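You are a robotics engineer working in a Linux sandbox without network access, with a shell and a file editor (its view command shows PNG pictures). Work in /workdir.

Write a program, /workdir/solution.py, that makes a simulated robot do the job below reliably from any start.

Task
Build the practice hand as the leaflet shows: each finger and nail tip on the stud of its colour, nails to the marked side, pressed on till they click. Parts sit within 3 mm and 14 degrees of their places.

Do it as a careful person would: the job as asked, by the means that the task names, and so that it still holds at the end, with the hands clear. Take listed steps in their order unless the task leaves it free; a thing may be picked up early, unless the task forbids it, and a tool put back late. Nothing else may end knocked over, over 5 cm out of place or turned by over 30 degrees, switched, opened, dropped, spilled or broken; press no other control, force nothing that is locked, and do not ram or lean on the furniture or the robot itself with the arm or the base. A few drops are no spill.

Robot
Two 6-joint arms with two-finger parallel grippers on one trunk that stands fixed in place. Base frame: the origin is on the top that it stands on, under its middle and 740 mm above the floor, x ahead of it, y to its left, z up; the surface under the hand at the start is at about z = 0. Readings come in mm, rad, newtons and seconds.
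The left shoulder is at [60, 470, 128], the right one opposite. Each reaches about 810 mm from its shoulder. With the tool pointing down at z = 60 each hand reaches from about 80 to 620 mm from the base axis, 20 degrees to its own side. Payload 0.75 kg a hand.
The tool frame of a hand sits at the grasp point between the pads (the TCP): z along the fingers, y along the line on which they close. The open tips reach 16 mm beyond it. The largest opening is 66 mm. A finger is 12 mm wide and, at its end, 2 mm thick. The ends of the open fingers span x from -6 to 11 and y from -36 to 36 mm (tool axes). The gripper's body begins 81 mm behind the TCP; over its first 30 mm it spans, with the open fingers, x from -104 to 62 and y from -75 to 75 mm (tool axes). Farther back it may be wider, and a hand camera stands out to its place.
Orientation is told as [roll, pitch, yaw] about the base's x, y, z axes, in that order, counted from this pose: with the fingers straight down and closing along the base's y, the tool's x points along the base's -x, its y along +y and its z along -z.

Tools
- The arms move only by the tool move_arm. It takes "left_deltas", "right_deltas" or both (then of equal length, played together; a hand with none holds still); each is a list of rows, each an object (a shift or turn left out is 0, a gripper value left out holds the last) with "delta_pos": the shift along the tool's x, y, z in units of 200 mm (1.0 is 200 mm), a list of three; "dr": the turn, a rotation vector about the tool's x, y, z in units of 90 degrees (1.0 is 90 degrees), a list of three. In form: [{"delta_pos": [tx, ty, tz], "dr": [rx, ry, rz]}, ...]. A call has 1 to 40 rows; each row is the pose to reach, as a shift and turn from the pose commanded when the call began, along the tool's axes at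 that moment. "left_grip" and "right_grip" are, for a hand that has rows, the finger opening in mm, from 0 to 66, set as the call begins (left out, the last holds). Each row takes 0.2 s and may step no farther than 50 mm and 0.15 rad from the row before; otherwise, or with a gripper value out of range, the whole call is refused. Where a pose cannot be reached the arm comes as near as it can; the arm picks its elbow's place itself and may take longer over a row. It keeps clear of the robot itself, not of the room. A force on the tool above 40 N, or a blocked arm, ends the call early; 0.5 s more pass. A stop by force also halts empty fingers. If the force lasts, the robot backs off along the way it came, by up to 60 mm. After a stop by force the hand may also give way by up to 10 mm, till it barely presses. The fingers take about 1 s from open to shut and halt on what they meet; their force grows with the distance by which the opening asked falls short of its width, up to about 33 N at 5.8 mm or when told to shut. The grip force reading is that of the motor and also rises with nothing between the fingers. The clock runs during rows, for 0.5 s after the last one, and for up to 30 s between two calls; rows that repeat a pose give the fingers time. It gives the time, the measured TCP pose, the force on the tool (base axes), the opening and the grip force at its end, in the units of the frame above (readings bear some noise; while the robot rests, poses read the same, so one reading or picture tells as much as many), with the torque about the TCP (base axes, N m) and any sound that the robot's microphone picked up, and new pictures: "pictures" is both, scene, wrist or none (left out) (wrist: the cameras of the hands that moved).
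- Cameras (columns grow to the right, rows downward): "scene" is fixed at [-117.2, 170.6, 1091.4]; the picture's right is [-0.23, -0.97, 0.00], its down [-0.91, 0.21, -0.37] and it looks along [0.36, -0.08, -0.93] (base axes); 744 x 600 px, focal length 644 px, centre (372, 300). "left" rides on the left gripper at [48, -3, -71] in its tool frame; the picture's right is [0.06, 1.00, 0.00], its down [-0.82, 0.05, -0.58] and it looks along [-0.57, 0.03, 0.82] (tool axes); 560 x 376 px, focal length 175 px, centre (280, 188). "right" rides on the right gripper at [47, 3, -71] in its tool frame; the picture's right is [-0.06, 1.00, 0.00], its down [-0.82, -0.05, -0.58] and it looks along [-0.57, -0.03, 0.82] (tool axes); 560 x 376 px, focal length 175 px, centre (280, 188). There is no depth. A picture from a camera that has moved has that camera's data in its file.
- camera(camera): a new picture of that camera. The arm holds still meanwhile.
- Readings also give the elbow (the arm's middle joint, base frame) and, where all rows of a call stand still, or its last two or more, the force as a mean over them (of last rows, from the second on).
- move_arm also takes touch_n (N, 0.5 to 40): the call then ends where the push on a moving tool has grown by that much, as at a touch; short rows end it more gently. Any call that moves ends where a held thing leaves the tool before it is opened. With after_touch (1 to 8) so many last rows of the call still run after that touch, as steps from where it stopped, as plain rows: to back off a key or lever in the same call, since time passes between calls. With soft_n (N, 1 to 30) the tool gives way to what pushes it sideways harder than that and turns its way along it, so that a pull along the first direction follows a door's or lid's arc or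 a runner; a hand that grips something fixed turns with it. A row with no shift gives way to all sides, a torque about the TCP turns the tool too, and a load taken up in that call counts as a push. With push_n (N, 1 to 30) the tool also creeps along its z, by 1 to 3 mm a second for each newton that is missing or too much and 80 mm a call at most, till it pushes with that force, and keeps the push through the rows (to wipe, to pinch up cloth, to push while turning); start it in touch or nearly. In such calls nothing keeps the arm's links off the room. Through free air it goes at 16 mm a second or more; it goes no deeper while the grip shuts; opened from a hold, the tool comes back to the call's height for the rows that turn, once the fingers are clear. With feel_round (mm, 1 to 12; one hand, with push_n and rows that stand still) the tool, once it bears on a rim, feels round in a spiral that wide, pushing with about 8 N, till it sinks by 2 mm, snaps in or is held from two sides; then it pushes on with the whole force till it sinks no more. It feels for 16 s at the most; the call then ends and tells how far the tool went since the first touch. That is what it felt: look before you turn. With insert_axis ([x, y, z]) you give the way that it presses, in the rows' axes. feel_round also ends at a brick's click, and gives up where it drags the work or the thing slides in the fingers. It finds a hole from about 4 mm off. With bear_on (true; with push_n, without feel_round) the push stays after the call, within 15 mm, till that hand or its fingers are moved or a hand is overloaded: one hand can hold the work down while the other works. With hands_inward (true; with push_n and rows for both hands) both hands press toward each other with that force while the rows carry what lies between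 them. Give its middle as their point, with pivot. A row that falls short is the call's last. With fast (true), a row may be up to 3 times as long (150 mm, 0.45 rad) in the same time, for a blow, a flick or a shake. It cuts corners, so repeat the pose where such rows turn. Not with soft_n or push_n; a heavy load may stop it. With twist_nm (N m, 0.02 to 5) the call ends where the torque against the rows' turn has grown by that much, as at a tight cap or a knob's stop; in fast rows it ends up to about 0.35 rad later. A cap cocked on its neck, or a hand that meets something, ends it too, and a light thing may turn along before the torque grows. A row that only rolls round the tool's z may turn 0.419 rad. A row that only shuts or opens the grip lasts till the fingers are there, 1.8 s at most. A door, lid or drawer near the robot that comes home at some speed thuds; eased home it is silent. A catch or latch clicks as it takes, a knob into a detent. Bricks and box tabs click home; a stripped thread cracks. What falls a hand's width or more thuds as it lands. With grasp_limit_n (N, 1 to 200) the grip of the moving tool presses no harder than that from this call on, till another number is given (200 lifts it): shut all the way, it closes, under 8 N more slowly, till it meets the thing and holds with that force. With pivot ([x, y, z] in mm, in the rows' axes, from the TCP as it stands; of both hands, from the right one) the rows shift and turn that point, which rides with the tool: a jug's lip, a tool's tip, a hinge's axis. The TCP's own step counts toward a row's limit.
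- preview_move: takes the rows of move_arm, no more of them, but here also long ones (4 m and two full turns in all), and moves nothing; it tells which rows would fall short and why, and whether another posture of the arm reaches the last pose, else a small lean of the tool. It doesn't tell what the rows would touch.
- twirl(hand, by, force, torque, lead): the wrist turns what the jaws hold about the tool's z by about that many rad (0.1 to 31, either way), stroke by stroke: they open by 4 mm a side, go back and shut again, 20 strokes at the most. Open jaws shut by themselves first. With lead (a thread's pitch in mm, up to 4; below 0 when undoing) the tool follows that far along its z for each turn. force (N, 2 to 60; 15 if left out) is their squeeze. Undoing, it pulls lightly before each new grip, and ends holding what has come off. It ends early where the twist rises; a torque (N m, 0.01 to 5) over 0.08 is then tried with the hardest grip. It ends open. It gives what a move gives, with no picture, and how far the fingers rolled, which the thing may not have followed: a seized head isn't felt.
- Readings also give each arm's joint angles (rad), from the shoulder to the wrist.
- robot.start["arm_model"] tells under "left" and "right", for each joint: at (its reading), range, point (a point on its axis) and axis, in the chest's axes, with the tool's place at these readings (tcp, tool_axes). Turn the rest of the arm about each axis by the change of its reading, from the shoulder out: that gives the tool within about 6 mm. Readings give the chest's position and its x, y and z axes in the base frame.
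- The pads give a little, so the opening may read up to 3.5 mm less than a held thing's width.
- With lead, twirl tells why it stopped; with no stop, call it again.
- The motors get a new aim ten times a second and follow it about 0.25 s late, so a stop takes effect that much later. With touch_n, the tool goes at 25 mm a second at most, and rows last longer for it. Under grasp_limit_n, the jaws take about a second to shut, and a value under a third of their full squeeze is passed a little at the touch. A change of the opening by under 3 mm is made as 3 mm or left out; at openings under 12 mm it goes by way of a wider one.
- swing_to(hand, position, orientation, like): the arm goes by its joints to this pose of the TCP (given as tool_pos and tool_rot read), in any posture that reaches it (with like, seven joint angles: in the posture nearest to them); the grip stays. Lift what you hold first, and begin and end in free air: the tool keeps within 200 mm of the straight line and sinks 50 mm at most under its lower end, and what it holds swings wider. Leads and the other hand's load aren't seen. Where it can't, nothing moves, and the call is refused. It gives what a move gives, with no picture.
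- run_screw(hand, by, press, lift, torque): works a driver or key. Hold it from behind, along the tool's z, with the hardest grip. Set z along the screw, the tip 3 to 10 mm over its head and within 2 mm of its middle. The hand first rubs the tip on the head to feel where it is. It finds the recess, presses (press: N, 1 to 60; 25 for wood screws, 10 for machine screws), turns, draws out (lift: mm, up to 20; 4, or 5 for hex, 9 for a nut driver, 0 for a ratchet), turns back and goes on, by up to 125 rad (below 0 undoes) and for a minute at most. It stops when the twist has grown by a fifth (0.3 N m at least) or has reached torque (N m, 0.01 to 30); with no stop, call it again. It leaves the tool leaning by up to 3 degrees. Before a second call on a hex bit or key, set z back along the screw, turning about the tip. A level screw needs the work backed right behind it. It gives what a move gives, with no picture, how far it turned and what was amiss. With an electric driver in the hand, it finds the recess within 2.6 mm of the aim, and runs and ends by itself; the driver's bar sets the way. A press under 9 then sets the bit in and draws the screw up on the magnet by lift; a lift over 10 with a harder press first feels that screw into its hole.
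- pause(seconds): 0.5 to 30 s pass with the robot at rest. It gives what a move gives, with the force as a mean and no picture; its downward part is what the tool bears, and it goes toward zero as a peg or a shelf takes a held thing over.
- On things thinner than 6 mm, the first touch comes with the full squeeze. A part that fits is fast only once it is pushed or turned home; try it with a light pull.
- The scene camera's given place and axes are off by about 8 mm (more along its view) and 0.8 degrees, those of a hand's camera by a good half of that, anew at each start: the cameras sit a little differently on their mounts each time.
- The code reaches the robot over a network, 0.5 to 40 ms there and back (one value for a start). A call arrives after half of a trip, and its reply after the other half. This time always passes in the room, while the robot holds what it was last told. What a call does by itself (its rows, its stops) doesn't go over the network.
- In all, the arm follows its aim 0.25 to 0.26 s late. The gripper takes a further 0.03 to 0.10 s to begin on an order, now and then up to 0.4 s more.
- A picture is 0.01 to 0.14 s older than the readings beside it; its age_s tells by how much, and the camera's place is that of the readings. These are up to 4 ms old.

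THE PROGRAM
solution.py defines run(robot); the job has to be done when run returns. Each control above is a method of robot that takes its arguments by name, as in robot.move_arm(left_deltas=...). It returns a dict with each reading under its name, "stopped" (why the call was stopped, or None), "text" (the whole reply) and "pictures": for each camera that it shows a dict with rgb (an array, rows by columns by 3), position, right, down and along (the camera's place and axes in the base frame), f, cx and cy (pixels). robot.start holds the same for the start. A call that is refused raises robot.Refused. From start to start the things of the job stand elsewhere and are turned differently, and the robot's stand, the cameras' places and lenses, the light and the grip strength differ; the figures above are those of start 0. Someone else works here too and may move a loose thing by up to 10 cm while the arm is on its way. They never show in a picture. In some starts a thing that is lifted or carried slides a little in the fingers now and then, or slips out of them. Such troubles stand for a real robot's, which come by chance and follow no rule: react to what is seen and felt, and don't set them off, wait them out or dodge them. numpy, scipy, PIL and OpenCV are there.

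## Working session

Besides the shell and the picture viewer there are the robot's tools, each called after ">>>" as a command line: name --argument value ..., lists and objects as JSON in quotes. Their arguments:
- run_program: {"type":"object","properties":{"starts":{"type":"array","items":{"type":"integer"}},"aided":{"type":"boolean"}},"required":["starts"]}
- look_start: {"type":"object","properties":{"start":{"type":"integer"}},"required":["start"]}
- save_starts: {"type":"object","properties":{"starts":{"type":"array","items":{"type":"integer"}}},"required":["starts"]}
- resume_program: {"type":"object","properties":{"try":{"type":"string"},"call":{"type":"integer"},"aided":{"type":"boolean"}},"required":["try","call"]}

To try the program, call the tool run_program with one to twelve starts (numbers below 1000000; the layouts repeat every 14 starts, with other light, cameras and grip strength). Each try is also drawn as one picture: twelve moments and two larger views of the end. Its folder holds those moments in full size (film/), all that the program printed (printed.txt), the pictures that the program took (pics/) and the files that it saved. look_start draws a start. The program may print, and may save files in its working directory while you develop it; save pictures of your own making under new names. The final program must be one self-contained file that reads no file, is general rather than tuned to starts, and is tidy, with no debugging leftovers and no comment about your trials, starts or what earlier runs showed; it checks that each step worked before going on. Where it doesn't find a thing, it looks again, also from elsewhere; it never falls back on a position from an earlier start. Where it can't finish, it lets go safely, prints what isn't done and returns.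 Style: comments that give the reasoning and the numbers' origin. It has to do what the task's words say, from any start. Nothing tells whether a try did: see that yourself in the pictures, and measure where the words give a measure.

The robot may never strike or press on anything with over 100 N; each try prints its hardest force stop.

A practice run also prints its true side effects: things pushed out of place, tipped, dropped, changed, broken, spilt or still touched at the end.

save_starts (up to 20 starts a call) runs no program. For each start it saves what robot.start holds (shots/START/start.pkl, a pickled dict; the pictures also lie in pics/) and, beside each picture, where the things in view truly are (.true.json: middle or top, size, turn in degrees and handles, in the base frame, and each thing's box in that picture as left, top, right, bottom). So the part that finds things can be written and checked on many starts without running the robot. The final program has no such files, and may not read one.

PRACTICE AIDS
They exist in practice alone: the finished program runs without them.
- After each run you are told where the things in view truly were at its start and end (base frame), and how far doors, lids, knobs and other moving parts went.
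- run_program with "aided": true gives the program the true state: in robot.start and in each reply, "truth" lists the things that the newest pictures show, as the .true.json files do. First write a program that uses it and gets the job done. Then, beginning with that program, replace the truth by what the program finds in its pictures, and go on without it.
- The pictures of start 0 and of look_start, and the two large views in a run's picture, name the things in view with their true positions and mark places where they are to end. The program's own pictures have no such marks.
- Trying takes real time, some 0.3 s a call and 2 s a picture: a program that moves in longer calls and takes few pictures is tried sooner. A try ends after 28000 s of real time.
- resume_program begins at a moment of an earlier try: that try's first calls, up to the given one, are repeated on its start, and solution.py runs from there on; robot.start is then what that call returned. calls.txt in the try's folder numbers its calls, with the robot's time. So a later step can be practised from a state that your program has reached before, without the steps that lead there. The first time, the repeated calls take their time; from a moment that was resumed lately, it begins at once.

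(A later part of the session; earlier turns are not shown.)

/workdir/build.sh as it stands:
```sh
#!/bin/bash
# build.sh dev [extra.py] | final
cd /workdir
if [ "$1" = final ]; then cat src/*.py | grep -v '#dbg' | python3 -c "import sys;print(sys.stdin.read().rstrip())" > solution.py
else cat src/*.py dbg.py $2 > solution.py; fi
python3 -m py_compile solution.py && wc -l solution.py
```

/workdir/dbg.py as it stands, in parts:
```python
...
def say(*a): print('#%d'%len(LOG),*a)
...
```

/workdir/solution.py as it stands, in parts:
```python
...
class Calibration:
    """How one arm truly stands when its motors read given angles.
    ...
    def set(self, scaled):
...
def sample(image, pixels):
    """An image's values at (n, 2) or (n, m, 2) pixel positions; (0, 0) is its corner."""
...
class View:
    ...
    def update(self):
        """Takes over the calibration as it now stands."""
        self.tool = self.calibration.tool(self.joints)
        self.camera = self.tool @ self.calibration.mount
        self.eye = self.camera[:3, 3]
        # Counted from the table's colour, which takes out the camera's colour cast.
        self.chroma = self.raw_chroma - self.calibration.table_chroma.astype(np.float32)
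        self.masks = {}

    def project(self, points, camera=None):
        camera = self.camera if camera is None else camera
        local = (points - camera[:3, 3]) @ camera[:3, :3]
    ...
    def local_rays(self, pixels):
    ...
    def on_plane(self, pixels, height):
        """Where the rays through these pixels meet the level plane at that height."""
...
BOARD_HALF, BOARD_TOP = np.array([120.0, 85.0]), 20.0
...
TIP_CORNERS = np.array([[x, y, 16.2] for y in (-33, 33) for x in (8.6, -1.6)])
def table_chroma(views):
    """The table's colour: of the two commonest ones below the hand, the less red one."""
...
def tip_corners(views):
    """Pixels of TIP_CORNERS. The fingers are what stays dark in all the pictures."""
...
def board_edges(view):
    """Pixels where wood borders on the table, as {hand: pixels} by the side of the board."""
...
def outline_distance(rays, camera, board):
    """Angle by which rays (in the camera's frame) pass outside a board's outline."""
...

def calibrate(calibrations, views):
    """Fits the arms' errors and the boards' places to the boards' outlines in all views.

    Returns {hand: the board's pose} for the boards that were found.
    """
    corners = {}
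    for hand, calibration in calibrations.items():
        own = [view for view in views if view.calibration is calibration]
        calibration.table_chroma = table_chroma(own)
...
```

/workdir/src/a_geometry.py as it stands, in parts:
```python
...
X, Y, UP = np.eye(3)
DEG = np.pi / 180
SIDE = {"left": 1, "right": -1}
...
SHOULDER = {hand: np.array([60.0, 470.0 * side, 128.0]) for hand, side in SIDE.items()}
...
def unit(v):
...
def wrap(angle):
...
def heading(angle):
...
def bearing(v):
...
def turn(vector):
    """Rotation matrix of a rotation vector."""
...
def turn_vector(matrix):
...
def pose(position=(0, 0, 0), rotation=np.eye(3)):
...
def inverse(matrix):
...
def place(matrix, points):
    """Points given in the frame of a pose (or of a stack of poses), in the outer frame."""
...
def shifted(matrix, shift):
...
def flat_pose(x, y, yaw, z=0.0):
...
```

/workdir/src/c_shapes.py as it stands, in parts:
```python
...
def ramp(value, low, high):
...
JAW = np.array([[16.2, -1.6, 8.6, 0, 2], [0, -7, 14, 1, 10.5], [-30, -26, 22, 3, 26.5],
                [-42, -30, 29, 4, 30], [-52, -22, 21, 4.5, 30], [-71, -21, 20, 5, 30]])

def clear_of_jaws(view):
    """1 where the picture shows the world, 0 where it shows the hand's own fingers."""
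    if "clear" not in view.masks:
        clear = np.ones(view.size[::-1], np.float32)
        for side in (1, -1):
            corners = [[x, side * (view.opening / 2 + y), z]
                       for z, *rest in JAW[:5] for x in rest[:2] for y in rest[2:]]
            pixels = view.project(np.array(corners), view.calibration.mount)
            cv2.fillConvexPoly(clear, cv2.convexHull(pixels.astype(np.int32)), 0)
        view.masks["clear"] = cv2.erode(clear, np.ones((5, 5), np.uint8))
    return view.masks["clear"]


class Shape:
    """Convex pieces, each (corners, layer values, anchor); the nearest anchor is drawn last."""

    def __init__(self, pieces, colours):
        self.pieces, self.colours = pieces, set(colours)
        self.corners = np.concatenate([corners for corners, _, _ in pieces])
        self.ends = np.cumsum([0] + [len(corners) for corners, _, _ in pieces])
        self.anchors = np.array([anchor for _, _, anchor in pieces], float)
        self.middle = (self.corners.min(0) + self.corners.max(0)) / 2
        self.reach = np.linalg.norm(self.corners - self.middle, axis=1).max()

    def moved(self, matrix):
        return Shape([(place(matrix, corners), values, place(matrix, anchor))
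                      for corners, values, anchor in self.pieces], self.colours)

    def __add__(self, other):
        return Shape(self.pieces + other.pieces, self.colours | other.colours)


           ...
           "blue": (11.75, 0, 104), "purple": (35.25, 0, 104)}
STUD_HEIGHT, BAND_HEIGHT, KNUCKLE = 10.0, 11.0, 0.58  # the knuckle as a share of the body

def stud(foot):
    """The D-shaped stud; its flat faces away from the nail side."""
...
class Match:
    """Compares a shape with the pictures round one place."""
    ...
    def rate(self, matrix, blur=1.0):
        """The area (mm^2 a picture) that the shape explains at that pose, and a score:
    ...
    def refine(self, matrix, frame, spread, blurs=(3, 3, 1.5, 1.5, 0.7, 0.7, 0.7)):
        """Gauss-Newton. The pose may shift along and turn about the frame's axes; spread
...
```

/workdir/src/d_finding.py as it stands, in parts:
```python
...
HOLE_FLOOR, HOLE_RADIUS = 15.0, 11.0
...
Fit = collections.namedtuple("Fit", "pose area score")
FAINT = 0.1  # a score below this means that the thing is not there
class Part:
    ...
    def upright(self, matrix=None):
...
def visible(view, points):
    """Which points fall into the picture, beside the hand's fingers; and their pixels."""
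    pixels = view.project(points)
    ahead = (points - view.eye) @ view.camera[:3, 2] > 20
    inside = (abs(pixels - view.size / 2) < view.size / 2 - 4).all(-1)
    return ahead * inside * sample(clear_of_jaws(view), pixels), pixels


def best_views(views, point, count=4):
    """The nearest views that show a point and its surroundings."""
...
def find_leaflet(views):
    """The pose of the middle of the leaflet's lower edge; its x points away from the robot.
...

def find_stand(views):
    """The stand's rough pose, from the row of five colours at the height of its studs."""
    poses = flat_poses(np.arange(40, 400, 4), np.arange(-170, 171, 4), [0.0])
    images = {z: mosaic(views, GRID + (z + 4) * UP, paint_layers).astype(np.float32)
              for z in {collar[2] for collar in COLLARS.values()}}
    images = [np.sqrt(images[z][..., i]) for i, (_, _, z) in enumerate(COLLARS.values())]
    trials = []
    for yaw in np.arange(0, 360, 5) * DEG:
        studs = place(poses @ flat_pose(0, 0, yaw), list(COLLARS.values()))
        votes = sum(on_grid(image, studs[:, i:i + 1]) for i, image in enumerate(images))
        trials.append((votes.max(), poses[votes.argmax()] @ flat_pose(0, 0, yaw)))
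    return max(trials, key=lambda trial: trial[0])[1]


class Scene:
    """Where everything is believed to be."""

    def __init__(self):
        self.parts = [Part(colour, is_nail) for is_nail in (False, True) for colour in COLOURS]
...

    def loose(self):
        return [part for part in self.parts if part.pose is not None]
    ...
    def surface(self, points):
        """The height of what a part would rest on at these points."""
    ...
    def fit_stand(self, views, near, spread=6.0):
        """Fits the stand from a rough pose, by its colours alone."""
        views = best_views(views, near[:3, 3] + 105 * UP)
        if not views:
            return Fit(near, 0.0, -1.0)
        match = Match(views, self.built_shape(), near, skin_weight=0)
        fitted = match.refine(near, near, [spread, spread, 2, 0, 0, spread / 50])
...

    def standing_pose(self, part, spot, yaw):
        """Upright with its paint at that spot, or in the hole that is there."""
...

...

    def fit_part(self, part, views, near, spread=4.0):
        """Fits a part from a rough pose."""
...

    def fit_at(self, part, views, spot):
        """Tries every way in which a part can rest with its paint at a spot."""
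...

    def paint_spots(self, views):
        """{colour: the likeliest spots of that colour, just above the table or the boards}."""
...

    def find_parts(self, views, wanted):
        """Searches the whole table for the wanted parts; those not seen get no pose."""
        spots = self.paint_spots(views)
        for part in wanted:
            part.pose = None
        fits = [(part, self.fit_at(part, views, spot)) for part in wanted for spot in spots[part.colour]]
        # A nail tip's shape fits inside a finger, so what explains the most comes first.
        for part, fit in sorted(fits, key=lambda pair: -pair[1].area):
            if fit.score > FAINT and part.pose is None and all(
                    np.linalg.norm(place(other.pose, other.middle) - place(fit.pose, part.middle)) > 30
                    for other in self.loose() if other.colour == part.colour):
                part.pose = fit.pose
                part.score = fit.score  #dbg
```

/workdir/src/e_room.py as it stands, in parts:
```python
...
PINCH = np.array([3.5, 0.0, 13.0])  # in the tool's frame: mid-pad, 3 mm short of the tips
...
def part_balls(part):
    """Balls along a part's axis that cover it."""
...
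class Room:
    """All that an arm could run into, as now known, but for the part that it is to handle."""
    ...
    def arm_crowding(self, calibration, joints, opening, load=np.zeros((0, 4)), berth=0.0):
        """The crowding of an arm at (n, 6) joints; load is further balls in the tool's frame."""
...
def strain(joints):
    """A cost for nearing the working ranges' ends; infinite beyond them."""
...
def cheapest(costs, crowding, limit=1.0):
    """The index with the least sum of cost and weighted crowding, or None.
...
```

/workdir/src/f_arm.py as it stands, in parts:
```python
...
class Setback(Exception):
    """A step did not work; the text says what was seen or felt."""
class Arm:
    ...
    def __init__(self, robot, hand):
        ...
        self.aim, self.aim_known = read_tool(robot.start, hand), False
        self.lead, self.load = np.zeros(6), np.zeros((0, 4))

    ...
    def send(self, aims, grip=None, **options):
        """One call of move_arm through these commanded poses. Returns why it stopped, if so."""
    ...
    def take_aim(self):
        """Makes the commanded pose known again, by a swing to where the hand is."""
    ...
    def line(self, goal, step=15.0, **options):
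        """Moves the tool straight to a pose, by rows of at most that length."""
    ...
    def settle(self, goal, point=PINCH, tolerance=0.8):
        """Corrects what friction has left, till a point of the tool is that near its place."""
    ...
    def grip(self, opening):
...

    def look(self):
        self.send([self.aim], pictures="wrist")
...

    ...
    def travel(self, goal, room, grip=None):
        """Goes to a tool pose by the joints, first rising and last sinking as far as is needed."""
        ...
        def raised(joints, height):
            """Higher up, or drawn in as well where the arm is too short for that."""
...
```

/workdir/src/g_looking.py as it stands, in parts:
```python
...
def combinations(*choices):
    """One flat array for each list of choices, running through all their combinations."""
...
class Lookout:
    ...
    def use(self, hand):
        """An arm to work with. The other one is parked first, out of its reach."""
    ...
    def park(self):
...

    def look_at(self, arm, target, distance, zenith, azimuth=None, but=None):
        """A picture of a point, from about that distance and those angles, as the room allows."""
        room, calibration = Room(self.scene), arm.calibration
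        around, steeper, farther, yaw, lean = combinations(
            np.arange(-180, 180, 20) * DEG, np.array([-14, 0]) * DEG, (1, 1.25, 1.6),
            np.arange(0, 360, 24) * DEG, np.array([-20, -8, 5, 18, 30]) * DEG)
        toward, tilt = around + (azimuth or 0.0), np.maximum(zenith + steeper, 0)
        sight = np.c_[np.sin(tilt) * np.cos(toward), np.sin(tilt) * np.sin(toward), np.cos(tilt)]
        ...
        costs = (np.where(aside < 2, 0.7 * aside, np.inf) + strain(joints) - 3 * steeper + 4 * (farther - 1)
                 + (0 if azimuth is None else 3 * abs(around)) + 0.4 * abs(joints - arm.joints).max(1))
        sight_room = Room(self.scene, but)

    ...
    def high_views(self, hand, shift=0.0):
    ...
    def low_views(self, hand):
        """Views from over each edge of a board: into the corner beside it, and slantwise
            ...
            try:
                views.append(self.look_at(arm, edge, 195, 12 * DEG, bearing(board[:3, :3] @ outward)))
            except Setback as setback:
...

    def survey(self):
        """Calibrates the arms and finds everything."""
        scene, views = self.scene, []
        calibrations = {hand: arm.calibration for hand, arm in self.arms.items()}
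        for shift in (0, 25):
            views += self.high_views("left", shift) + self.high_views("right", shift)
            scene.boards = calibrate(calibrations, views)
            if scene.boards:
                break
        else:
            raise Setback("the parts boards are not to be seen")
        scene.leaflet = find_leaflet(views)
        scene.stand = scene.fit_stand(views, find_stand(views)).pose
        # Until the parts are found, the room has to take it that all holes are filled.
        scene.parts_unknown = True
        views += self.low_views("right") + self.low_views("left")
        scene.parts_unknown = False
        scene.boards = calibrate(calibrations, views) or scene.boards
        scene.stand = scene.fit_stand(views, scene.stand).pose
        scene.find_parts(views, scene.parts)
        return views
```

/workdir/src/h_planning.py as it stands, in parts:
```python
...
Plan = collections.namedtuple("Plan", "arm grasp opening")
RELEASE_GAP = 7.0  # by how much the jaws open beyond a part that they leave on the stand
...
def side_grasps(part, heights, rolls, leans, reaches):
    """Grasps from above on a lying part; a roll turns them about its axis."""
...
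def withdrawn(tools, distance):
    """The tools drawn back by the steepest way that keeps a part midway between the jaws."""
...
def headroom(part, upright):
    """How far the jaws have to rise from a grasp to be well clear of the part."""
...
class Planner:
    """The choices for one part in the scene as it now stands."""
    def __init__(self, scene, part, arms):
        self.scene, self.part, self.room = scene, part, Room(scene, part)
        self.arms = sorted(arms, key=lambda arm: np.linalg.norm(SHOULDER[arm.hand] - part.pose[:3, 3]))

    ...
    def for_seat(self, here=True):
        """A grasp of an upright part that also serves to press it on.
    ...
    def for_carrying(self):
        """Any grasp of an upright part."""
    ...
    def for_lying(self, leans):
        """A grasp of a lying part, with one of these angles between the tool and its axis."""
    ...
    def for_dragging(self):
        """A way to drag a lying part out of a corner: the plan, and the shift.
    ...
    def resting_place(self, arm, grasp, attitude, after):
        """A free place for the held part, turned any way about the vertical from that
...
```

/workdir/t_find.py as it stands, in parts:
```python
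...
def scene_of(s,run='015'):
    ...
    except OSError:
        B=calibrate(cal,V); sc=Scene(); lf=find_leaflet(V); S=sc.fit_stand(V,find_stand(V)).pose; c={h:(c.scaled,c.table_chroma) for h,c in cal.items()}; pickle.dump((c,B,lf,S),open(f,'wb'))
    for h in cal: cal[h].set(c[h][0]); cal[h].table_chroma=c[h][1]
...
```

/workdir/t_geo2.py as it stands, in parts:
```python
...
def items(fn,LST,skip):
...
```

```bash
cd /workdir; python3 - <<'E'
s=open('src/b_view.py').read()
old=s[s.index('def calibrate('):]
new='''def outlines_in(views):
    """(view, the board's side, pixels) for each board that shows in each view."""
    return [(view, side, pixels) for view in views for side, pixels in board_edges(view).items()]


def fit_outlines(outlines, boards, tolerance, tips=None):
    """One robust fit of the boards' poses; tolerance is in pixels. The calibrations in
    tips, {calibration: tip_corners}, are fitted too. Returns the boards and the cost."""
    tips = tips or {}
    outlines = [(view, side, view.local_rays(pixels)) for view, side, pixels in outlines if side in boards]
    if not outlines:
        return boards, np.inf
    joints, lens, split = np.array([view.joints for view, _, _ in outlines]), outlines[0][0], 17 * len(tips)

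    def moved(numbers):
        shifts = numbers[split:].reshape(-1, 3) * [10, 10, 0.1]
        return {side: board @ flat_pose(*shift) for (side, board), shift in zip(boards.items(), shifts)}

    def residuals(numbers):
        rest, cameras, frames = [numbers[:split], 0.3 * numbers[split:]], {}, moved(numbers)
        for i, (calibration, corners) in enumerate(tips.items()):
            calibration.set(numbers[17 * i:17 * i + 17])
            cameras[calibration] = calibration.tool(joints) @ calibration.mount
            rest.append(2 * (lens.project(TIP_CORNERS, calibration.mount) - corners).ravel())
        miss = lens.focal / tolerance * np.concatenate([
            outline_distance(rays, cameras[view.calibration][i] if tips else view.camera, frames[side])
            for i, (view, side, rays) in enumerate(outlines)])
        # Cauchy's loss; neighbouring pixels err together, hence the low weight.
        return np.concatenate([0.7 * np.sign(miss) * np.sqrt(np.log1p(miss ** 2))] + rest)

    start = np.concatenate([calibration.scaled for calibration in tips] + [np.zeros(3 * len(boards))])
    result = least_squares(residuals, start, max_nfev=25, ftol=1e-4)
    residuals(result.x)
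    return moved(result.x), result.cost


def calibrate(calibrations, views):
    """Fits the arms' errors and the boards' places to the boards' outlines in all views.

    Returns {hand: the board's pose}, or nothing if a board was not found.
    """
    tips, boards = {}, {}
    for hand, calibration in calibrations.items():
        own = [view for view in views if view.calibration is calibration]
        calibration.table_chroma, tip = table_chroma(own), {calibration: tip_corners(own)}
        outlines = [outline for outline in outlines_in(view.update() for view in own) if outline[1] == hand]
        if len(outlines) < 3:
            return {}
        x, y, _ = np.concatenate([view.on_plane(pixels, BOARD_TOP) for view, _, pixels in outlines]).mean(0)
        trials = []
        for yaw in (0.0, np.pi / 3, -np.pi / 3):
            calibration.set(np.zeros(17))
            board = {hand: flat_pose(x, y, yaw)}
            for tolerance in (15, 4):
                board, cost = fit_outlines(outlines, board, tolerance, tip)
            trials.append((cost, board, calibration.scaled))
        _, board, scaled = min(trials, key=lambda trial: trial[0])
        calibration.set(scaled)
        boards.update(fit_outlines(outlines, board, 1.0, tip)[0])
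        tips.update(tip)
    outlines = outlines_in(view.update() for view in views)
    for tolerance in (3.0, 0.6):
        boards, _ = fit_outlines(outlines, boards, tolerance, tips)
    for view in views:
        view.update()
    return boards


'''
s=s.replace(old,new).replace("        self.masks = {}\n\n    def project","        self.masks = {}\n        return self\n\n    def project")
open('src/b_view.py','w').write(s)

s=open('src/c_shapes.py').read()
old=s[s.index('def clear_of_jaws'):s.index('class Shape')]
new='''def clear_of_hand(view):
    """1 where the picture shows the world, 0 where it shows the hand's own fingers."""
    if "clear" not in view.masks:
        view.masks["clear"] = np.ones(view.size[::-1], np.float32)
        for side in (1, -1):
            hide(view, [[x, side * (view.opening / 2 + y), z]
                        for z, *rest in JAW[:5] for x in rest[:2] for y in rest[2:]])
    return view.masks["clear"]


def hide(view, corners):
    """Leaves out of a view what lies behind a thing with these corners in the tool's frame."""
    hull = cv2.convexHull(view.project(np.array(corners), view.calibration.mount).astype(np.int32))
    cv2.fillConvexPoly(clear_of_hand(view), hull, 0)
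    cv2.polylines(clear_of_hand(view), [hull], True, 0, 4)


'''
s=s.replace(old,new).replace('clear_of_jaws','clear_of_hand').replace('10.0, 11.0, 0.58','10.0, 11.0, 0.565')
open('src/c_shapes.py','w').write(s)

s=open('src/d_finding.py').read().replace('clear_of_jaws','clear_of_hand')
s=s.replace('''        views = best_views(views, near[:3, 3] + 105 * UP)
        if not views:
            return Fit(near, 0.0, -1.0)
        match = Match(views, self.built''','''        match = Match(views, self.built''')
old=s[s.index('    def fit_part('):s.index('    def fit_at(')]
new='''    def match(self, part, views, near):
        """Compares a part near that pose with views, as far as the boards let it be seen."""
        shape = part.shape
        if part.upright(near) and abs(near[2, 3] - HOLE_FLOOR) < 2:
            shape = Shape([(np.maximum(corners, [-99, -99, 3.5]), *rest) for corners, *rest in shape.pieces],
                          shape.colours)
        low = place(near, shape.corners)[:, 2].max() < BOARD_TOP + 3
        return Match(views, shape, near, slack=10, cover=self.beyond_boards if low else None)

    def fit_part(self, part, views, near, spread=4.0):
        """Fits a part from a rough pose."""
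        views = best_views(views, place(near, part.middle))
        if not views:
            return Fit(near, 0.0, -1.0)
        # An upright part is held to its surface; a lying one may lean on a board's edge.
        free = [spread, spread, 0.3, 0, 0] if part.upright(near) else [spread] * 3 + [0.2, 0.2]
        match = self.match(part, views, near)
        fitted = match.refine(near, near @ pose(part.middle), free + [0.7 * part.is_nail])
        return Fit(fitted, *match.rate(fitted))

    def fit_level(self, part, view):
        """Fits a part to a single view, which can only tell how it has slid on its surface."""
        match = self.match(part, [view], part.pose)
        fitted = match.refine(part.pose, pose(place(part.pose, part.middle)), [3, 3, 0, 0, 0, 0.1 * (not part.upright())])
        return Fit(fitted, *match.rate(fitted))

'''
s=s.replace(old,new)
old=s[s.index('    def find_parts('):]
new='''    def find_parts(self, views, wanted):
        """Searches the whole table for the wanted parts; those not seen get no pose."""
        spots = self.paint_spots(views)
        fits = [(part, self.fit_at(part, views, spot)) for part in wanted for spot in spots[part.colour]]
        for part in wanted:
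            if part.pose is not None:
                fits.append((part, self.fit_part(part, views, part.pose)))
            part.pose = None
        # A nail tip's shape fits inside a finger, so what explains the most comes first.
        for part, fit in sorted(fits, key=lambda pair: -pair[1].area):
            if fit.score > FAINT and part.pose is None and all(
                    np.linalg.norm(place(other.pose, other.middle) - place(fit.pose, part.middle)) > 30
                    for other in self.loose() if other.colour == part.colour):
                part.pose = self.fit_part(part, views, fit.pose).pose
                part.score = fit.score  #dbg

    def fit_boards(self, views, tolerances=(4.0, 0.8)):
        outlines = outlines_in(views)
        for tolerance in tolerances:
            self.boards, _ = fit_outlines(outlines, self.boards, tolerance)

    def fit_neighbours(self, part, views):
        for other in self.loose():
            if other is not part and np.linalg.norm((other.pose - part.pose)[:3, 3]) < 110:
                fit = self.fit_part(other, views, other.pose)
                if fit.score > 0.5:
                    other.pose = fit.pose

    def crease_votes(self, part, view):
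        """Round an upright finger, from above 0 where this view shows the knuckle's dark
        creases to below 0 where it shows plain skin. They mark the nail side."""
        outward = np.c_[np.cos(AROUND), np.sin(AROUND), 0 * AROUND]
        knuckle = place(self.fit_level(part, view).pose, KNUCKLE * (part.length - STUD_HEIGHT) * UP)
        heights = np.arange(-8, 8.1, 0.5)
        seen, pixels = visible(view, knuckle + (part.radius - 0.5) * outward + heights[:, None, None] * UP)
        bright = sample(view.brightness, pixels)
        # Three lines within 3.5 mm of the knuckle darken the skin there by about an eighth.
        darker = 1 - bright[abs(heights) < 3.6].mean(0) / bright[abs(heights) > 5.4].mean(0)
        facing = ramp(outward @ heading(bearing(view.eye - knuckle)), 0.3, 0.6)
        return np.clip(darker / 0.06 - 1, -1, 1) * facing * seen.min(0)


AROUND, CREASE_SPAN = np.arange(-180, 180, 2) * DEG, 33 * DEG


def nail_side(votes):
    """The bearing at which creases best fit the votes, or else where they could still be
    hidden; and the share of them that has been seen."""
    apart = abs(wrap(AROUND[:, None] - AROUND))
    band = ramp(CREASE_SPAN - apart, -5 * DEG, 5 * DEG)
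    shares = band @ votes / band[0].sum()
    best = np.argmax(shares + 0.05 * np.cos(apart) @ np.minimum(votes, 0) / len(votes))
    return AROUND[best], shares[best]


def fit_held(part, view, held):
    """Fits a part's pose in the tool's frame: it can slide along the pads and swivel."""
    axis = held[:3, 2]
    pinch = pose(held[:3, 3] + axis * (axis @ (PINCH - held[:3, 3])), np.c_[np.cross(Y, axis), Y, axis])
    match = Match([view], part.shape, view.tool @ held, slack=10, skin_weight=0.4)
    fitted = match.refine(view.tool @ held, view.tool @ pinch, [1.5, 0.3, 1.5, 0, 0.07, 0.1 * part.is_nail])
    return Fit(inverse(view.tool) @ fitted, *match.rate(fitted))


'''
s=s.replace(old,new)
open('src/d_finding.py','w').write(s)

s=open('src/g_looking.py').read()
s=s.replace('''    def look_at(self, arm, target, distance, zenith, azimuth=None, but=None):
        """A picture of a point, from about that distance and those angles, as the room allows."""''','''    def look_at(self, arm, target, distance, zenith, azimuths=AROUND, but=None):
        """A picture of a point, from about that distance, that angle from the vertical and
        one of those bearings, as far as the room allows."""''')
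s=s.replace('''        around, steeper, farther, yaw, lean = combinations(
            np.arange(-180, 180, 20) * DEG, np.array([-14, 0]) * DEG,''','''        toward, steeper, farther, yaw, lean = combinations(
            azimuths[0] + np.arange(0, 360, 20) * DEG, np.array([-14, 0]) * DEG,''')
s=s.replace('toward, tilt = around + (azimuth or 0.0), np.maximum(zenith + steeper, 0)','tilt = np.maximum(zenith + steeper, 0)')
s=s.replace("+ (0 if azimuth is None else 3 * abs(around)) + 0.4 * abs(joints - arm.joints).max(1))","+ 3 * abs(wrap(toward[:, None] - azimuths)).min(1) + 0.4 * abs(joints - arm.joints).max(1))")
s=s.replace("12 * DEG, bearing(board[:3, :3] @ outward)))","12 * DEG, [bearing(board[:3, :3] @ outward)]))")
old=s[s.index('    def survey(self)'):]
new='''    def survey(self):
        """Finds everything that is not yet built in; the first time, it calibrates the arms."""
        scene, views, first = self.scene, [], not self.scene.boards
        calibrations = {hand: arm.calibration for hand, arm in self.arms.items()}
        for shift in (0, 25):
            views += self.high_views("left", shift) + self.high_views("right", shift)
            if first:
                scene.boards = calibrate(calibrations, views)
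            if scene.boards:
                break
        else:
            raise Setback("the parts boards are not to be seen")
        scene.fit_boards(views, (40.0, 10.0, 3.0, 0.8))
        scene.leaflet, scene.stand = find_leaflet(views), scene.find_stand(views)
        # Until the parts are found, the room has to take it that they stand anywhere.
        scene.parts_unknown = True
        try:
            views += self.low_views("right") + self.low_views("left")
        finally:
            scene.parts_unknown = False
        if first:
            scene.boards = calibrate(calibrations, views) or scene.boards
            scene.stand = scene.find_stand(views)
        scene.find_parts(views, [part for part in scene.parts if not part.mounted])
        tell_scene(self)  #dbg

    def inspect(self, part):
        """Two close views of a loose part, from two sides, and what lies round it."""
        if part.pose is None:
            self.survey()
        if part.pose is None:
            raise Setback("it is not to be seen")
        TAG[0] = 'inspect ' + part.name  #dbg
        scene, middle = self.scene, place(part.pose, part.middle)
        arm, zenith = self.use("left" if middle[1] > 0 else "right"), (50 if part.upright() else 32) * DEG
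        views = [self.look_at(arm, middle, 115, zenith, but=part)]
        across = bearing(views[0].eye - middle) + np.array([110, -110, 150, -150]) * DEG
        views.append(self.look_at(arm, middle, 115, zenith, across, part))
        scene.fit_boards(views)
        scene.fit_neighbours(part, views)
        scene.find_parts(views, [part])
        tell_part(self, part, 'inspect')  #dbg
        if part.pose is None or np.linalg.norm(place(part.pose, part.middle) - middle) > 40:
            raise Setback("it is not where it was")
        if part.upright() and not part.is_nail:
            self.find_nail_side(arm, part, views)

    def find_nail_side(self, arm, part, views):
        """Turns an upright finger's pose to its creases, walking round it till they face the camera."""
        middle, votes = place(part.pose, part.middle), [self.scene.crease_votes(part, view) for view in views]
        for _ in range(4):
            side, share = nail_side(np.sum(votes, 0))
            faced = min(abs(wrap(bearing(view.eye - middle) - side)) for view in views)
            say('creases', round(side / DEG), round(share, 2), round(faced / DEG))  #dbg
            if share > 0.5 and faced < 30 * DEG:
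                break
            views.append(self.look_at(arm, middle, 105, 52 * DEG, [side], part))
            votes.append(self.scene.crease_votes(part, views[-1]))
        side, share = nail_side(np.sum(votes, 0))
        if share < 0.3:
            raise Setback("its creases are not to be seen")
        part.pose = flat_pose(*part.pose[:2, 3], side + np.pi / 2, part.pose[2, 3])
        tell_part(self, part, 'creased')  #dbg


'''
s=s.replace(old,new)
open('src/g_looking.py','w').write(s)

s=open('src/d_finding.py').read()
old=s[s.index('def find_stand(views)'):s.index('class Scene')]
s=s.replace(old,'')
body=old.replace('def find_stand(views):\n    """The stand\'s rough pose, from the row of five colours at the height of its studs."""','''def find_stand(self, views):
    """The stand's pose, from the row of five colours at the height of its studs."""''').replace('    return max(trials, key=lambda trial: trial[0])[1]\n\n\n','    rough = max(trials, key=lambda trial: trial[0])[1]\n    return self.fit_stand(best_views(views, rough[:3, 3] + 105 * UP) or views, rough).pose\n\n')
body=''.join('    '+l if l.strip() else l for l in body.splitlines(True))
s=s.replace('    def standing_pose(',body+'    def standing_pose(')
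open('src/d_finding.py','w').write(s)
E
cat > src/i_building.py <<'E'
# --------------------------------------------------------------------------------------
# Building
# --------------------------------------------------------------------------------------

PRESS = 15.0  # N; the parts click home under it
ROUNDS = 12  # looks at a part before it is given up; one that lies in a corner takes four
# Angles between the tool and a lying part's axis (above 0: the camera ends up below).
# With the first kind, the gripper clears the table both before and after the part is raised.
RAISING_LEANS = (45, 52, 60, -38, -45)
LIFTING_LEANS = (75, 90, 105, 120, -60, -75, -90, -105, -120)


class Builder(Lookout):

    def build(self):
        self.survey()
        for part in self.scene.parts:
            if part.is_nail and not self.finger_for(part).mounted:
                continue
            for _ in range(ROUNDS):
                try:
                    self.inspect(part)
                    self.advance(part)
                except Setback as setback:
                    print(f"The {part.name}: {setback}.")
                    self.recover(part)
                if part.mounted:
                    break

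    def finger_for(self, nail):
        return next(part for part in self.scene.parts if part.colour == nail.colour)

    def advance(self, part):
        """Takes a part one step on: out of a corner, onto its foot, or onto its stud."""
        planner = Planner(self.scene, part, self.arms.values())
        if part.upright() and (plan := planner.for_seat()):
            self.pick(plan, part)
            return self.mount(plan.arm, part)
        after = planner.for_seat(here=False)
        if after is None:
            raise Setback("its stud is out of reach")
        if plan := planner.for_carrying() if part.upright() else planner.for_lying(RAISING_LEANS):
            self.pick(plan, part)
            return self.set_down(plan.arm, part, pose(), after)
        if not part.upright():
            if plan := planner.for_lying(LIFTING_LEANS):
                level = turn(np.pi / 2 * Y) @ turn((np.pi - bearing(part.pose[2, :3])) * UP)
                raising = side_grasps(part, *np.array([[part.length / 2], [0], [60 * DEG], [2.5]]))[0]
                self.pick(plan, part)
                return self.set_down(plan.arm, part, pose(rotation=level), plan._replace(grasp=raising))
            plan, shift = planner.for_dragging()
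            if plan:
                return self.drag(plan, part, shift)
        raise Setback("there is no way to take hold of it")

    def go_down(self, plan, part):
        """Brings the open jaws down round a part, by a last look from just above it."""
        arm, rise = self.use(plan.arm.hand), headroom(part, part.upright())
        tell_plan(plan, part)  #dbg
        arm.travel(withdrawn(part.pose @ plan.grasp, rise), Room(self.scene), max(plan.opening, 2 * part.radius + 6))
        fit = self.scene.fit_level(part, arm.look())
        moved = np.linalg.norm(place(fit.pose, part.middle) - place(part.pose, part.middle))
        say('hover', round(fit.score, 2), place(fit.pose, part.middle) - place(part.pose, part.middle))  #dbg
        if fit.score < FAINT or moved > 5:
            raise Setback("it is not where it was")
        part.pose = fit.pose
        tell_part(self, part, 'hover')  #dbg
        tool = part.pose @ plan.grasp
        arm.line(withdrawn(tool, rise - 10), grip=plan.opening)
        arm.settle(withdrawn(tool, rise - 10))
        return arm, tool

    def pick(self, plan, part):
        TAG[0] = 'pick ' + part.name  #dbg
        arm, tool = self.go_down(plan, part)
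        arm.line(tool, step=8)
        arm.settle(tool)
        say('at grasp', place(arm.tool, PINCH) - place(tool, PINCH))  #dbg
        arm.grip(0)
        say('width', arm.opening, 2 * part.radius)  #dbg
        # The pads give by about 2 mm.
        if abs(arm.opening - (2 * part.radius - 2)) > 3:
            raise Setback(f"the jaws shut to {arm.opening:.0f} mm, not on it")
        # The jaws have set the part midway between them, and square to them.
        held = inverse(arm.tool) @ part.pose
        pinch = place(held, place(plan.grasp, PINCH)[2] * UP)
        square = turn(np.cross(held[:3, 2], unit(held[:3, 2] * [1, 0, 1])))
        rise, part.pose = headroom(part, part.upright()), None
        arm.hold(part, pose(pinch * [1, 0, 1], square) @ pose(-pinch) @ held)
        arm.line(withdrawn(arm.tool, max(rise, 40)))

    def look_in_hand(self, arm, part):
        """A picture that tells how the held part sits; the part is then blanked out of it."""
        view = arm.look()
        fit = fit_held(part, view, arm.held)
        tell_held(self, arm, part, fit)  #dbg
        if arm.opening < part.radius:
            raise Setback("it has slipped out")
        if fit.score > FAINT:
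            arm.hold(part, fit.pose)
        hide(view, place(arm.held, part.shape.corners))
        return view

    def set_down(self, arm, part, attitude, after):
        TAG[0] = 'set ' + part.name  #dbg
        rise = headroom(part, part.upright(attitude))
        target = Planner(self.scene, part, []).resting_place(arm, inverse(arm.held), attitude, after)
        if target is None:
            raise Setback("there is no place to set it down")
        say('target', target[:3, 3])  #dbg
        arm.travel(shifted(target @ inverse(arm.held), 30 * UP), Room(self.scene))
        self.look_in_hand(arm, part)
        tool = target @ inverse(arm.held)
        arm.line(shifted(tool, 5 * UP))
        arm.settle(shifted(tool, 5 * UP), arm.held[:3, 3])
        # The arm is soft: aimed 2 mm too deep, it sets the part down with some 2 N.
        arm.line(shifted(tool, -2 * UP), step=3)
        say('down', place(arm.tool, arm.held[:3, 3]) - target[:3, 3])  #dbg
        arm.release(2 * part.radius + 16)
        part.pose = target
        arm.line(withdrawn(arm.tool, rise))

    def drag(self, plan, part, shift):
        TAG[0] = 'drag ' + part.name  #dbg
        say('drag', shift)  #dbg
        arm, tool = self.go_down(plan, part)
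        pressed = shifted(tool, -4 * UP)
        arm.line(pressed, step=6)
        say('pressed', place(arm.tool, PINCH) - place(tool, PINCH))  #dbg
        part.pose = shifted(part.pose, shift)
        arm.line(shifted(pressed, shift), step=4)
        say('dragged', place(arm.tool, PINCH) - place(tool, PINCH) - shift)  #dbg
        arm.line(shifted(arm.tool, 30 * UP))

    def mount(self, arm, part):
        """Carries the held part to its stud and presses it on."""
        TAG[0] = 'mount ' + part.name  #dbg
        for _ in range(2):
            self.sight_stand(arm, part)
            seat = self.scene.stand @ part.seat
            clicked = self.press(arm, part, seat)
            if clicked:
                break
            arm.take_aim()
            arm.line(shifted(arm.tool, 25 * UP))
        else:
            raise Setback("it did not click home")
        arm.release(2 * part.radius + RELEASE_GAP)
        part.mounted = True
        arm.take_aim()
        arm.line(withdrawn(arm.tool, part.length + 10))
        tell_mounted(self, arm, part)  #dbg

    def sight_stand(self, arm, part):
        """Fits the stand anew, from either side of the row so that the held part hides little."""
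        scene, views = self.scene, []
        for side in (30, -30):
            home = scene.stand @ part.seat @ inverse(arm.held)
            height, share = combinations(np.arange(35, 130, 10), (1, 0.6, 0.3))
            tools = shifted(np.array([home] * len(height)), np.outer(height, UP) + np.outer(side * share, home[:3, 1]))
            room = Room(scene)
            joints = arm.calibration.joints(tools)
            best = cheapest(height / 30 + 4 * (1 - share) + strain(joints),
                            lambda i: room.arm_crowding(arm.calibration, joints[i], arm.opening, arm.load, 6))
            if best is not None:
                arm.travel(tools[best], room)
                views.append(self.look_in_hand(arm, part))
        fit = scene.fit_stand(views, scene.stand) if views else Fit(None, 0.0, -1.0)
        tell_stand(self, fit)  #dbg
        if fit.score < FAINT:
            raise Setback("the stand is not where it was")
        scene.stand = fit.pose

    def press(self, arm, part, seat):
        """Sets the held part over its stud and feels it on. Returns whether it clicked."""
        home, foot = seat @ inverse(arm.held), arm.held[:3, 3]
        arm.line(shifted(home, (place(arm.tool, foot) - seat[:3, 3])[2] * UP))
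        arm.settle(shifted(home, (place(arm.tool, foot) - seat[:3, 3])[2] * UP), foot, 1.5)
        above = shifted(home, (STUD_HEIGHT + 3) * UP)
        arm.line(above, step=8)
        arm.settle(above, foot, 0.6)
        tell_seat(self, arm, part, seat, 'above')  #dbg
        arm.send([arm.aim] * 3, push_n=PRESS, feel_round=4, insert_axis=(-arm.aim[2, :3]).tolist())
        tell_seat(self, arm, part, seat, 'pressed')  #dbg
        return arm.heard_click()

    def recover(self, part):
        """After a setback the hand backs away, and sets the part down if it still holds it."""
        TAG[0] = 'recover ' + part.name  #dbg
        arm = self.arms[self.busy or "left"]
        try:
            arm.take_aim()
            if arm.held is not None and arm.opening > part.radius:
                self.set_down(arm, part, pose(), Plan(arm, inverse(arm.held), 2 * part.radius + 9))
            else:
                arm.release(max(arm.opening, 2 * part.radius + 6))
                arm.line(withdrawn(arm.tool, 40))
        except Setback as setback:
            print(f"While backing away: {setback}.")


def run(robot):
    builder = Builder(robot)
    builder.build()
    builder.park()
E
python3 - <<'E'
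s=open('/workdir/src/f_arm.py').read()
s=s.replace("self.lead, self.load = np.zeros(6), np.zeros((0, 4))","self.lead = np.zeros(6)\n        self.held, self.load = None, np.zeros((0, 4))  # a held part's pose and balls, in the tool's frame")
s=s.replace('''    def look(self):''','''    def hold(self, part, held):
        balls = part_balls(part)
        self.held, self.load = held, np.c_[place(held, balls[:, :3]), balls[:, 3]]

    def release(self, opening):
        self.held, self.load = None, self.load[:0]
        self.grip(opening)

    def heard_click(self):
        return any(sound in str(self.reply.get("heard")) for sound in ("snap", "click"))

    def look(self):''')
open('/workdir/src/f_arm.py','w').write(s)
s=open('/workdir/src/h_planning.py').read()
s=s.replace("self.arms = sorted(arms, key=lambda arm: np.linalg.norm(SHOULDER[arm.hand] - part.pose[:3, 3]))","self.arms = sorted(arms, key=lambda arm: -SIDE[arm.hand] * part.pose[1, 3])  # the nearer one first")
open('/workdir/src/h_planning.py','w').write(s)
E
python3 - <<'E'
import pickle
L=pickle.load(open('/workdir/runs/015_start0/log.pkl','rb'))[0]
print([k for k in L[2]]); print(L[2].get('truth')[:3] if L[2].get('truth') else None); print(L[1].get('truth')[:1] if L[1].get('truth') else None)
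E
```

```text
['stopped', 'time', 'left_tool_pos', 'left_tool_rot', 'left_force', 'left_mean force', 'left_moment', 'left_grip_width', 'left_gripper_force', 'left_joint angles', 'left_elbow', 'right_tool_pos', 'right_tool_rot', 'right_force', 'right_mean force', 'right_moment', 'right_grip_width', 'right_gripper_force', 'right_joint angles', 'right_elbow', "left joints allow a turn about the tool's z of", 'chest position', 'chest axes', 'truth', 'pictures', 'hand', 'tag', 'aim', 'known', 'lead', 'options', 'rows']
[{'name': 'practice hand stand', 'centre': [256.0, 11.0, 57.0], 'size': [138.0, 124.0, 114.0], 'yaw': 96.0, 'tilt': 0, 'foot_top_z': [0.0, 114.0]}, {'name': 'practice thumb', 'centre': [120.0, 213.0, 35.0], 'size': [20.0, 20.0, 40.0], 'yaw': -90.0, 'tilt': 0, 'foot_top_z': [15.0, 55.0]}, {'name': 'nail tip', 'centre': [332.0, -281.0, 8.0], 'size': [18.0, 19.0, 42.0], 'yaw': -178.0, 'tilt': 99, 'foot_top_z': [-8.0, 25.0]}]
[{'name': 'practice hand stand', 'centre': [256.0, 11.0, 57.0], 'size': [138.0, 124.0, 114.0], 'yaw': 96.0, 'tilt': 0, 'foot_top_z': [0.0, 114.0]}]
```

```bash
cd /workdir; cat > dbg.py <<'E'
import pickle, time as _time, base64, traceback
LOG=[]; T0=_time.time(); TAG=['']; SNAP={}; G={'base':0,'W':np.eye(4),'truth':{}}
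np.set_printoptions(precision=1,suppress=True,linewidth=200)
def say(*a): print('#%d'%(len(LOG)+G['base']),*a)
SZ={(20,40):'Fr',(17,54):'Fy',(18,63):'Fg',(17,58):'Fb',(15,44):'Fp',(18,42):'Nr',(16,38):'Ny',(17,40):'Ng',(16,37):'Nb',(14,35):'Np'}
def tkey(t):
    if 'size' not in t: return None
    k=SZ.get((t['size'][0],t['size'][2]))
    if k: return k
    if 'board' in t['name']: return 'BL' if t['centre'][1]>0 else 'BR'
    if 'stand' in t['name']: return 'S'
    if t['name']=='practice hand leaflet': return 'L'
def pkey(p): return ('N' if p.is_nail else 'F')+p.colour[0]
def note_call(arm,options):
    r=arm.reply; h=arm.hand
    o={k:v for k,v in r.items() if k not in('text',)}
    o.update(hand=h,tag=TAG[0],aim=arm.aim.copy(),known=arm.aim_known,lead=arm.lead.copy(),held=arm.held,options={k:v for k,v in options.items() if 'deltas' not in k},rows=len(options[h+'_deltas']))
    LOG.append(o)
    for t in r.get('truth') or []: G['truth'][tkey(t)]=t
    extra=[l for l in r['text'].split('\n') if not l.startswith(('left_','right_','chest','time')) and 'joints allow' not in l and l.strip() and 'picture' not in l]
    if extra: say('   >>',h,' | '.join(extra)[:330])
def vs_truth(p,T):
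    t=G['truth'].get(pkey(p))
    if T is None: return 'NONE'+(' true %s'%t['centre'] if t else '')
    c=place(T,p.middle); tilt=np.degrees(np.arccos(np.clip(T[2,2],-1,1))); s='%s tilt %.0f'%(c.round(0),tilt)
    if t:
        s+=' ERR %s tilt %.0f'%(c-place(G['W'],t['centre']),tilt-t['tilt'])
        if t['tilt']<20: s+=' yaw %.0f'%(wrap(bearing(T[:3,0])-t['yaw']*DEG-bearing(G['W'][:3,0]))/DEG)
    return s
def tell_scene(job):
    sc=job.scene; T=G['truth']
    if 'BL' in T and 'BR' in T and 'Wset' not in G:
        a=np.array([T['BL']['centre'],T['BR']['centre']])*[1,1,0]; b=np.array([sc.boards[h][:3,3] for h in SIDE])
        R=turn((bearing(b[0]-b[1])-bearing(a[0]-a[1]))*UP); G['W']=pose(b.mean(0)-R@a.mean(0),R); G['Wset']=1
    say('SURVEY t=%d'%(_time.time()-T0),'stand',stand_err(sc.stand))
    for p in sc.parts:
        if not p.mounted: say('  ',pkey(p),'%.2f'%getattr(p,'score',-1),vs_truth(p,p.pose))
def stand_err(S):
    t=G['truth'].get('S'); s='%s %.1f'%(S[:3,3],bearing(S[:3,0])/DEG)
    if t: D=inverse(G['W']@flat_pose(*t['centre'][:2],t['yaw']*DEG)@pose(7*X))@S; s+=' ERR %s %.1f'%(D[:3,3],bearing(D[:3,0])/DEG)
    return s
def tell_part(job,p,what): say(what,pkey(p),'%.2f'%getattr(p,'score',-1),vs_truth(p,p.pose))
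def tell_plan(pl,p):
    g=pl.grasp; T=p.pose@g
    say('plan %s lean %.0f pinch %s open+%.0f roll %.0f'%(pl.arm.hand,np.degrees(np.arctan2(-g[2,0],-g[2,2])),place(g,PINCH),pl.opening-2*p.radius,np.degrees(np.arcsin(T[2,1]))))
def tell_held(job,arm,p,fit):
    D=inverse(arm.held)@fit.pose
    say('held %.2f w %.1f foot %s turn %s'%(fit.score,arm.opening,(fit.pose-arm.held)[:3,3],turn_vector(fit.pose[:3,:3]@arm.held[:3,:3].T)/DEG),vs_truth(p,arm.tool@fit.pose).split('ERR')[-1] if G['truth'] else '')
def tell_stand(job,fit):
    if fit.pose is not None: D=inverse(job.scene.stand)@fit.pose; say('stand %.2f moved %s %.1f'%(fit.score,D[:3,3],bearing(D[:3,0])/DEG),stand_err(fit.pose))
def tell_seat(job,arm,p,seat,what):
    D=inverse(seat)@arm.tool@arm.held; t=G['truth'].get(pkey(p)); S=G['truth'].get('S'); s=''
    if t and S: s='TRUE %s tilt %d yaw %d'%(place(inverse(flat_pose(*S['centre'][:2],S['yaw']*DEG)@pose(7*X)@p.seat),t['centre'])-p.middle,t['tilt'],wrap((t['yaw']-S['yaw'])*DEG)/DEG)
    say(what,D[:3,3],turn_vector(D)/DEG,'F',np.array(arm.reply[arm.hand+'_force']),'t=%.0f'%arm.reply['time'],s)
def tell_mounted(job,arm,p):
    arm.look(); t=G['truth'].get(pkey(p)); S=G['truth'].get('S'); s=''
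    if t and S: s='TRUE %s tilt %d yaw %d'%(place(inverse(flat_pose(*S['centre'][:2],S['yaw']*DEG)@pose(7*X)@p.seat),t['centre'])-p.middle,t['tilt'],wrap((t['yaw']-S['yaw'])*DEG)/DEG)
    say('MOUNTED',pkey(p),s,'real t=%d'%(_time.time()-T0))
def state_of(job):
    sc=job.scene
    return dict(arms={h:(a.calibration.given_mount,a.calibration.scaled,a.calibration.table_chroma,a.aim,a.aim_known,a.lead,a.held,a.load) for h,a in job.arms.items()},busy=job.busy,
        scene=(dict(sc.boards),sc.stand,sc.leaflet,[(p.pose,p.mounted) for p in sc.parts]),G=dict(G,truth=dict(G['truth'])))
def snapshot(job,what,part):
    n=len(LOG)+G['base']; SNAP[n]=dict(state_of(job),what=what,part=job.scene.parts.index(part)); TAG[0]=what+' '+pkey(part); say('==',TAG[0])
def restore(job,st):
    for h,a in job.arms.items():
        m,x,t,a.aim,a.aim_known,a.lead,a.held,a.load=st['arms'][h]; a.calibration=Calibration(h,m); a.calibration.set(x); a.calibration.table_chroma=t
    job.busy=st['busy']; sc=job.scene; sc.boards,sc.stand,sc.leaflet,P=st['scene']; G.update(st['G'])
    for p,(T,m) in zip(sc.parts,P): p.pose,p.mounted=T,m
def save_log(job):
    c={h:(a.calibration.given_mount,a.calibration.scaled,a.calibration.table_chroma) for h,a in job.arms.items()}
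    pickle.dump((LOG,c,job.scene.boards),open('log.pkl','wb')); pickle.dump((SNAP,G['base']),open('snap.pkl','wb'))
def dev_run(robot,state=None,base=0,only=None,first=None):
    if state:
        for h in SIDE: robot.start['pictures'].setdefault(h,dict(position=[0,0,0],right=[1,0,0],down=[0,1,0],along=[0,0,1]))
    job=Builder(robot)
    for t in robot.start.get('truth') or []: G['truth'][tkey(t)]=t
    try:
        if state:
            st=pickle.loads(base64.b64decode(state)); restore(job,st); G['base']=base; real=job.survey
            def skip(): job.survey=real
            job.survey=skip; part=job.scene.parts[st['part']]
            if first: return first(job,part)
            if st['what']=='mount':
                try: job.mount(job.arms[job.busy],part)
                except Setback as e: print(e); job.recover(part)
        if only is not None: G['only']=only
        job.build()
    except BaseException: traceback.print_exc(); print(traceback.format_exc()[-1500:])
    finally: save_log(job)
def run(robot): dev_run(robot)
E
cat > mkres.py <<'E'
# mkres.py RUN CALL [only keys] [extra.py] : dev build that resumes from the snapshot at that call
import sys,pickle,base64,os
run,n=sys.argv[1],int(sys.argv[2]); S,_=pickle.load(open(f'runs/{run}/snap.pkl','rb'))
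only=sys.argv[3] if len(sys.argv)>3 and sys.argv[3]!='-' else None; extra=open(sys.argv[4]).read() if len(sys.argv)>4 else 'first=None\n'
open('/tmp/res.py','w').write(extra+'def run(robot): dev_run(robot,%r,%d,%r,first)\n'%(base64.b64encode(pickle.dumps(S[n])),n,only))
os.system('./build.sh dev /tmp/res.py')
E
python3 - <<'E'
s=open('/workdir/src/i_building.py').read()
s=s.replace('''            if part.is_nail and not self.finger_for(part).mounted:
                continue
''','''            if part.mounted or pkey(part) not in G.get('only', pkey(part)): continue  #dbg
            if part.is_nail and not self.finger_for(part).mounted:
                continue
''').replace("                try:\n                    self.inspect(part)","                snapshot(self, 'inspect', part)  #dbg\n                try:\n                    self.inspect(part)").replace("        TAG[0] = 'mount ' + part.name  #dbg","        snapshot(self, 'mount', part)  #dbg")
s=s.replace("'pick ' + part.name","'pick ' + pkey(part)").replace("'set ' + part.name","'set ' + pkey(part)").replace("'drag ' + part.name","'drag ' + pkey(part)").replace("'recover ' + part.name","'recover ' + pkey(part)")
s=s.replace('''                if part.mounted:
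                    break
''','''                if part.mounted:
                    break
        self.park()
''').replace('''    builder = Builder(robot)
    builder.build()
    builder.park()
''','''    Builder(robot).build()
''').replace("ROUNDS = 12","ROUNDS = 6")
open('/workdir/src/i_building.py','w').write(s)
s=open('/workdir/src/g_looking.py').read()
s=s.replace("        TAG[0] = 'inspect ' + part.name  #dbg\n","")
open('/workdir/src/g_looking.py','w').write(s)
E
export OMP_NUM_THREADS=1 OPENBLAS_NUM_THREADS=1; ./build.sh dev; sed -i 's/S=sc.fit_stand(V,find_stand(V)).pose/S=sc.find_stand(V)/' t_find.py; rm cache_sc015_*; (python3 t_find.py 0 1 2 3 5 > /tmp/a.txt 2>&1 &  python3 t_find.py 8 9 11 12 13; wait; cat /tmp/a.txt)
```

```text
1881 solution.py
8 24 16   Fr 0.61; Fy 0.72; Fg 0.64; Fb 0.82; Fp 0.73; Nr 0.60; Ny 0.73 !! e[-1.  0. -3.] tilt 97/99 yaw 0; Ng 0.55 !! e[ 0. -1.  4.] tilt 100/88 yaw 0; Nb 0.82; Np 0.68
9 24 13   Fr 0.88; Fy 0.49; Fg 0.46; Fb 0.93; Fp 0.87; Nr 0.75; Ny 0.55; Ng 0.56; Nb 0.74; Np 0.59 !! e[1. 1. 1.] tilt 109/90 yaw 0
11 19 14   Fr 0.49; Fy 0.35; Fg 0.59; Fb 0.69; Fp 0.80; Nr 0.53; Ny 0.50; Ng MISSING; Nb 0.93 !! e[-1. -2. -2.] tilt 92/99 yaw 0; Np 0.55 !! e[1. 1. 1.] tilt 115/99 yaw 0
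12 24 16   Fr 0.81; Fy 0.62; Fg 0.71; Fb 0.93; Fp 0.76; Nr 0.86; Ny 0.56; Ng 0.76 !! e[-2. -0.  1.] tilt 96/86 yaw 0; Nb 0.71; Np 0.73
13 24 15   Fr 0.35 !! e[ 3. -2. -2.] tilt 76/89 yaw 0; Fy 0.73; Fg 0.31; Fb 0.85; Fp 0.72; Nr 0.62 !! e[ 1. -1.  2.] tilt 106/90 yaw 0; Ny 0.74; Ng 0.84; Nb 0.45; Np 0.56
0 19 12   Fr 0.69; Fy 0.29; Fg 0.39; Fb 0.57 !! e[ 1. -0. -3.] tilt 91/90 yaw 0; Fp 0.63; Nr 0.87 !! e[ 0. -1. -3.] tilt 105/99 yaw 0; Ny 0.71 !! e[ 1.  1. -2.] tilt 73/99 yaw 0; Ng 0.26 !! e[112. 227. -13.] tilt 104/0 yaw 72; Nb 0.49 !! e[-1.  1.  2.] tilt 99/87 yaw 0; Np 0.45 !! e[-2.  2. -0.] tilt 111/99 yaw 0
1 24 18   Fr 0.72; Fy 0.63; Fg 0.74; Fb 0.58; Fp 0.81; Nr 0.85; Ny 0.26 !! e[-2. -6. -3.] tilt 119/86 yaw 0; Ng 0.79; Nb 0.21 !! e[-27. 269. -13.] tilt 116/0 yaw -66; Np 0.72
2 23 14   Fr 0.60; Fy 0.30 !! e[-1. -2. -3.] tilt 82/90 yaw 0; Fg 0.59; Fb 0.64 !! e[ 1.  2. -3.] tilt 88/90 yaw 0; Fp 0.40 !! e[ 2. -2. -2.] tilt 93/90 yaw 0; Nr 0.73; Ny 0.65; Ng MISSING; Nb 0.49; Np 0.59 !! e[ 1. -1. -1.] tilt 119/99 yaw 0
3 18 16   Fr 0.75 !! e[-4.  1. -0.] tilt 88/89 yaw 0; Fy 0.23; Fg 0.30; Fb 0.75; Fp 0.78; Nr 0.52 !! e[-2.  4.  1.] tilt 106/87 yaw 0; Ny 0.52 !! e[ 1. -3.  0.] tilt 94/99 yaw 0; Ng 0.61 !! e[ 1. -2.  2.] tilt 101/99 yaw 0; Nb 0.42 !! e[ 0.  9. -4.] tilt 132/0 yaw -44; Np 0.73
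5 24 21   Fr 0.52; Fy 0.57; Fg 0.69; Fb 0.57; Fp 0.61 !! e[ 2. -1. -3.] tilt 88/89 yaw 0; Nr 0.72; Ny 0.58; Ng 0.67 !! e[ 1. -0.  1.] tilt 94/86 yaw 0; Nb 0.63; Np 0.63 !! e[-3. -1.  2.] tilt 90/99 yaw 0
```

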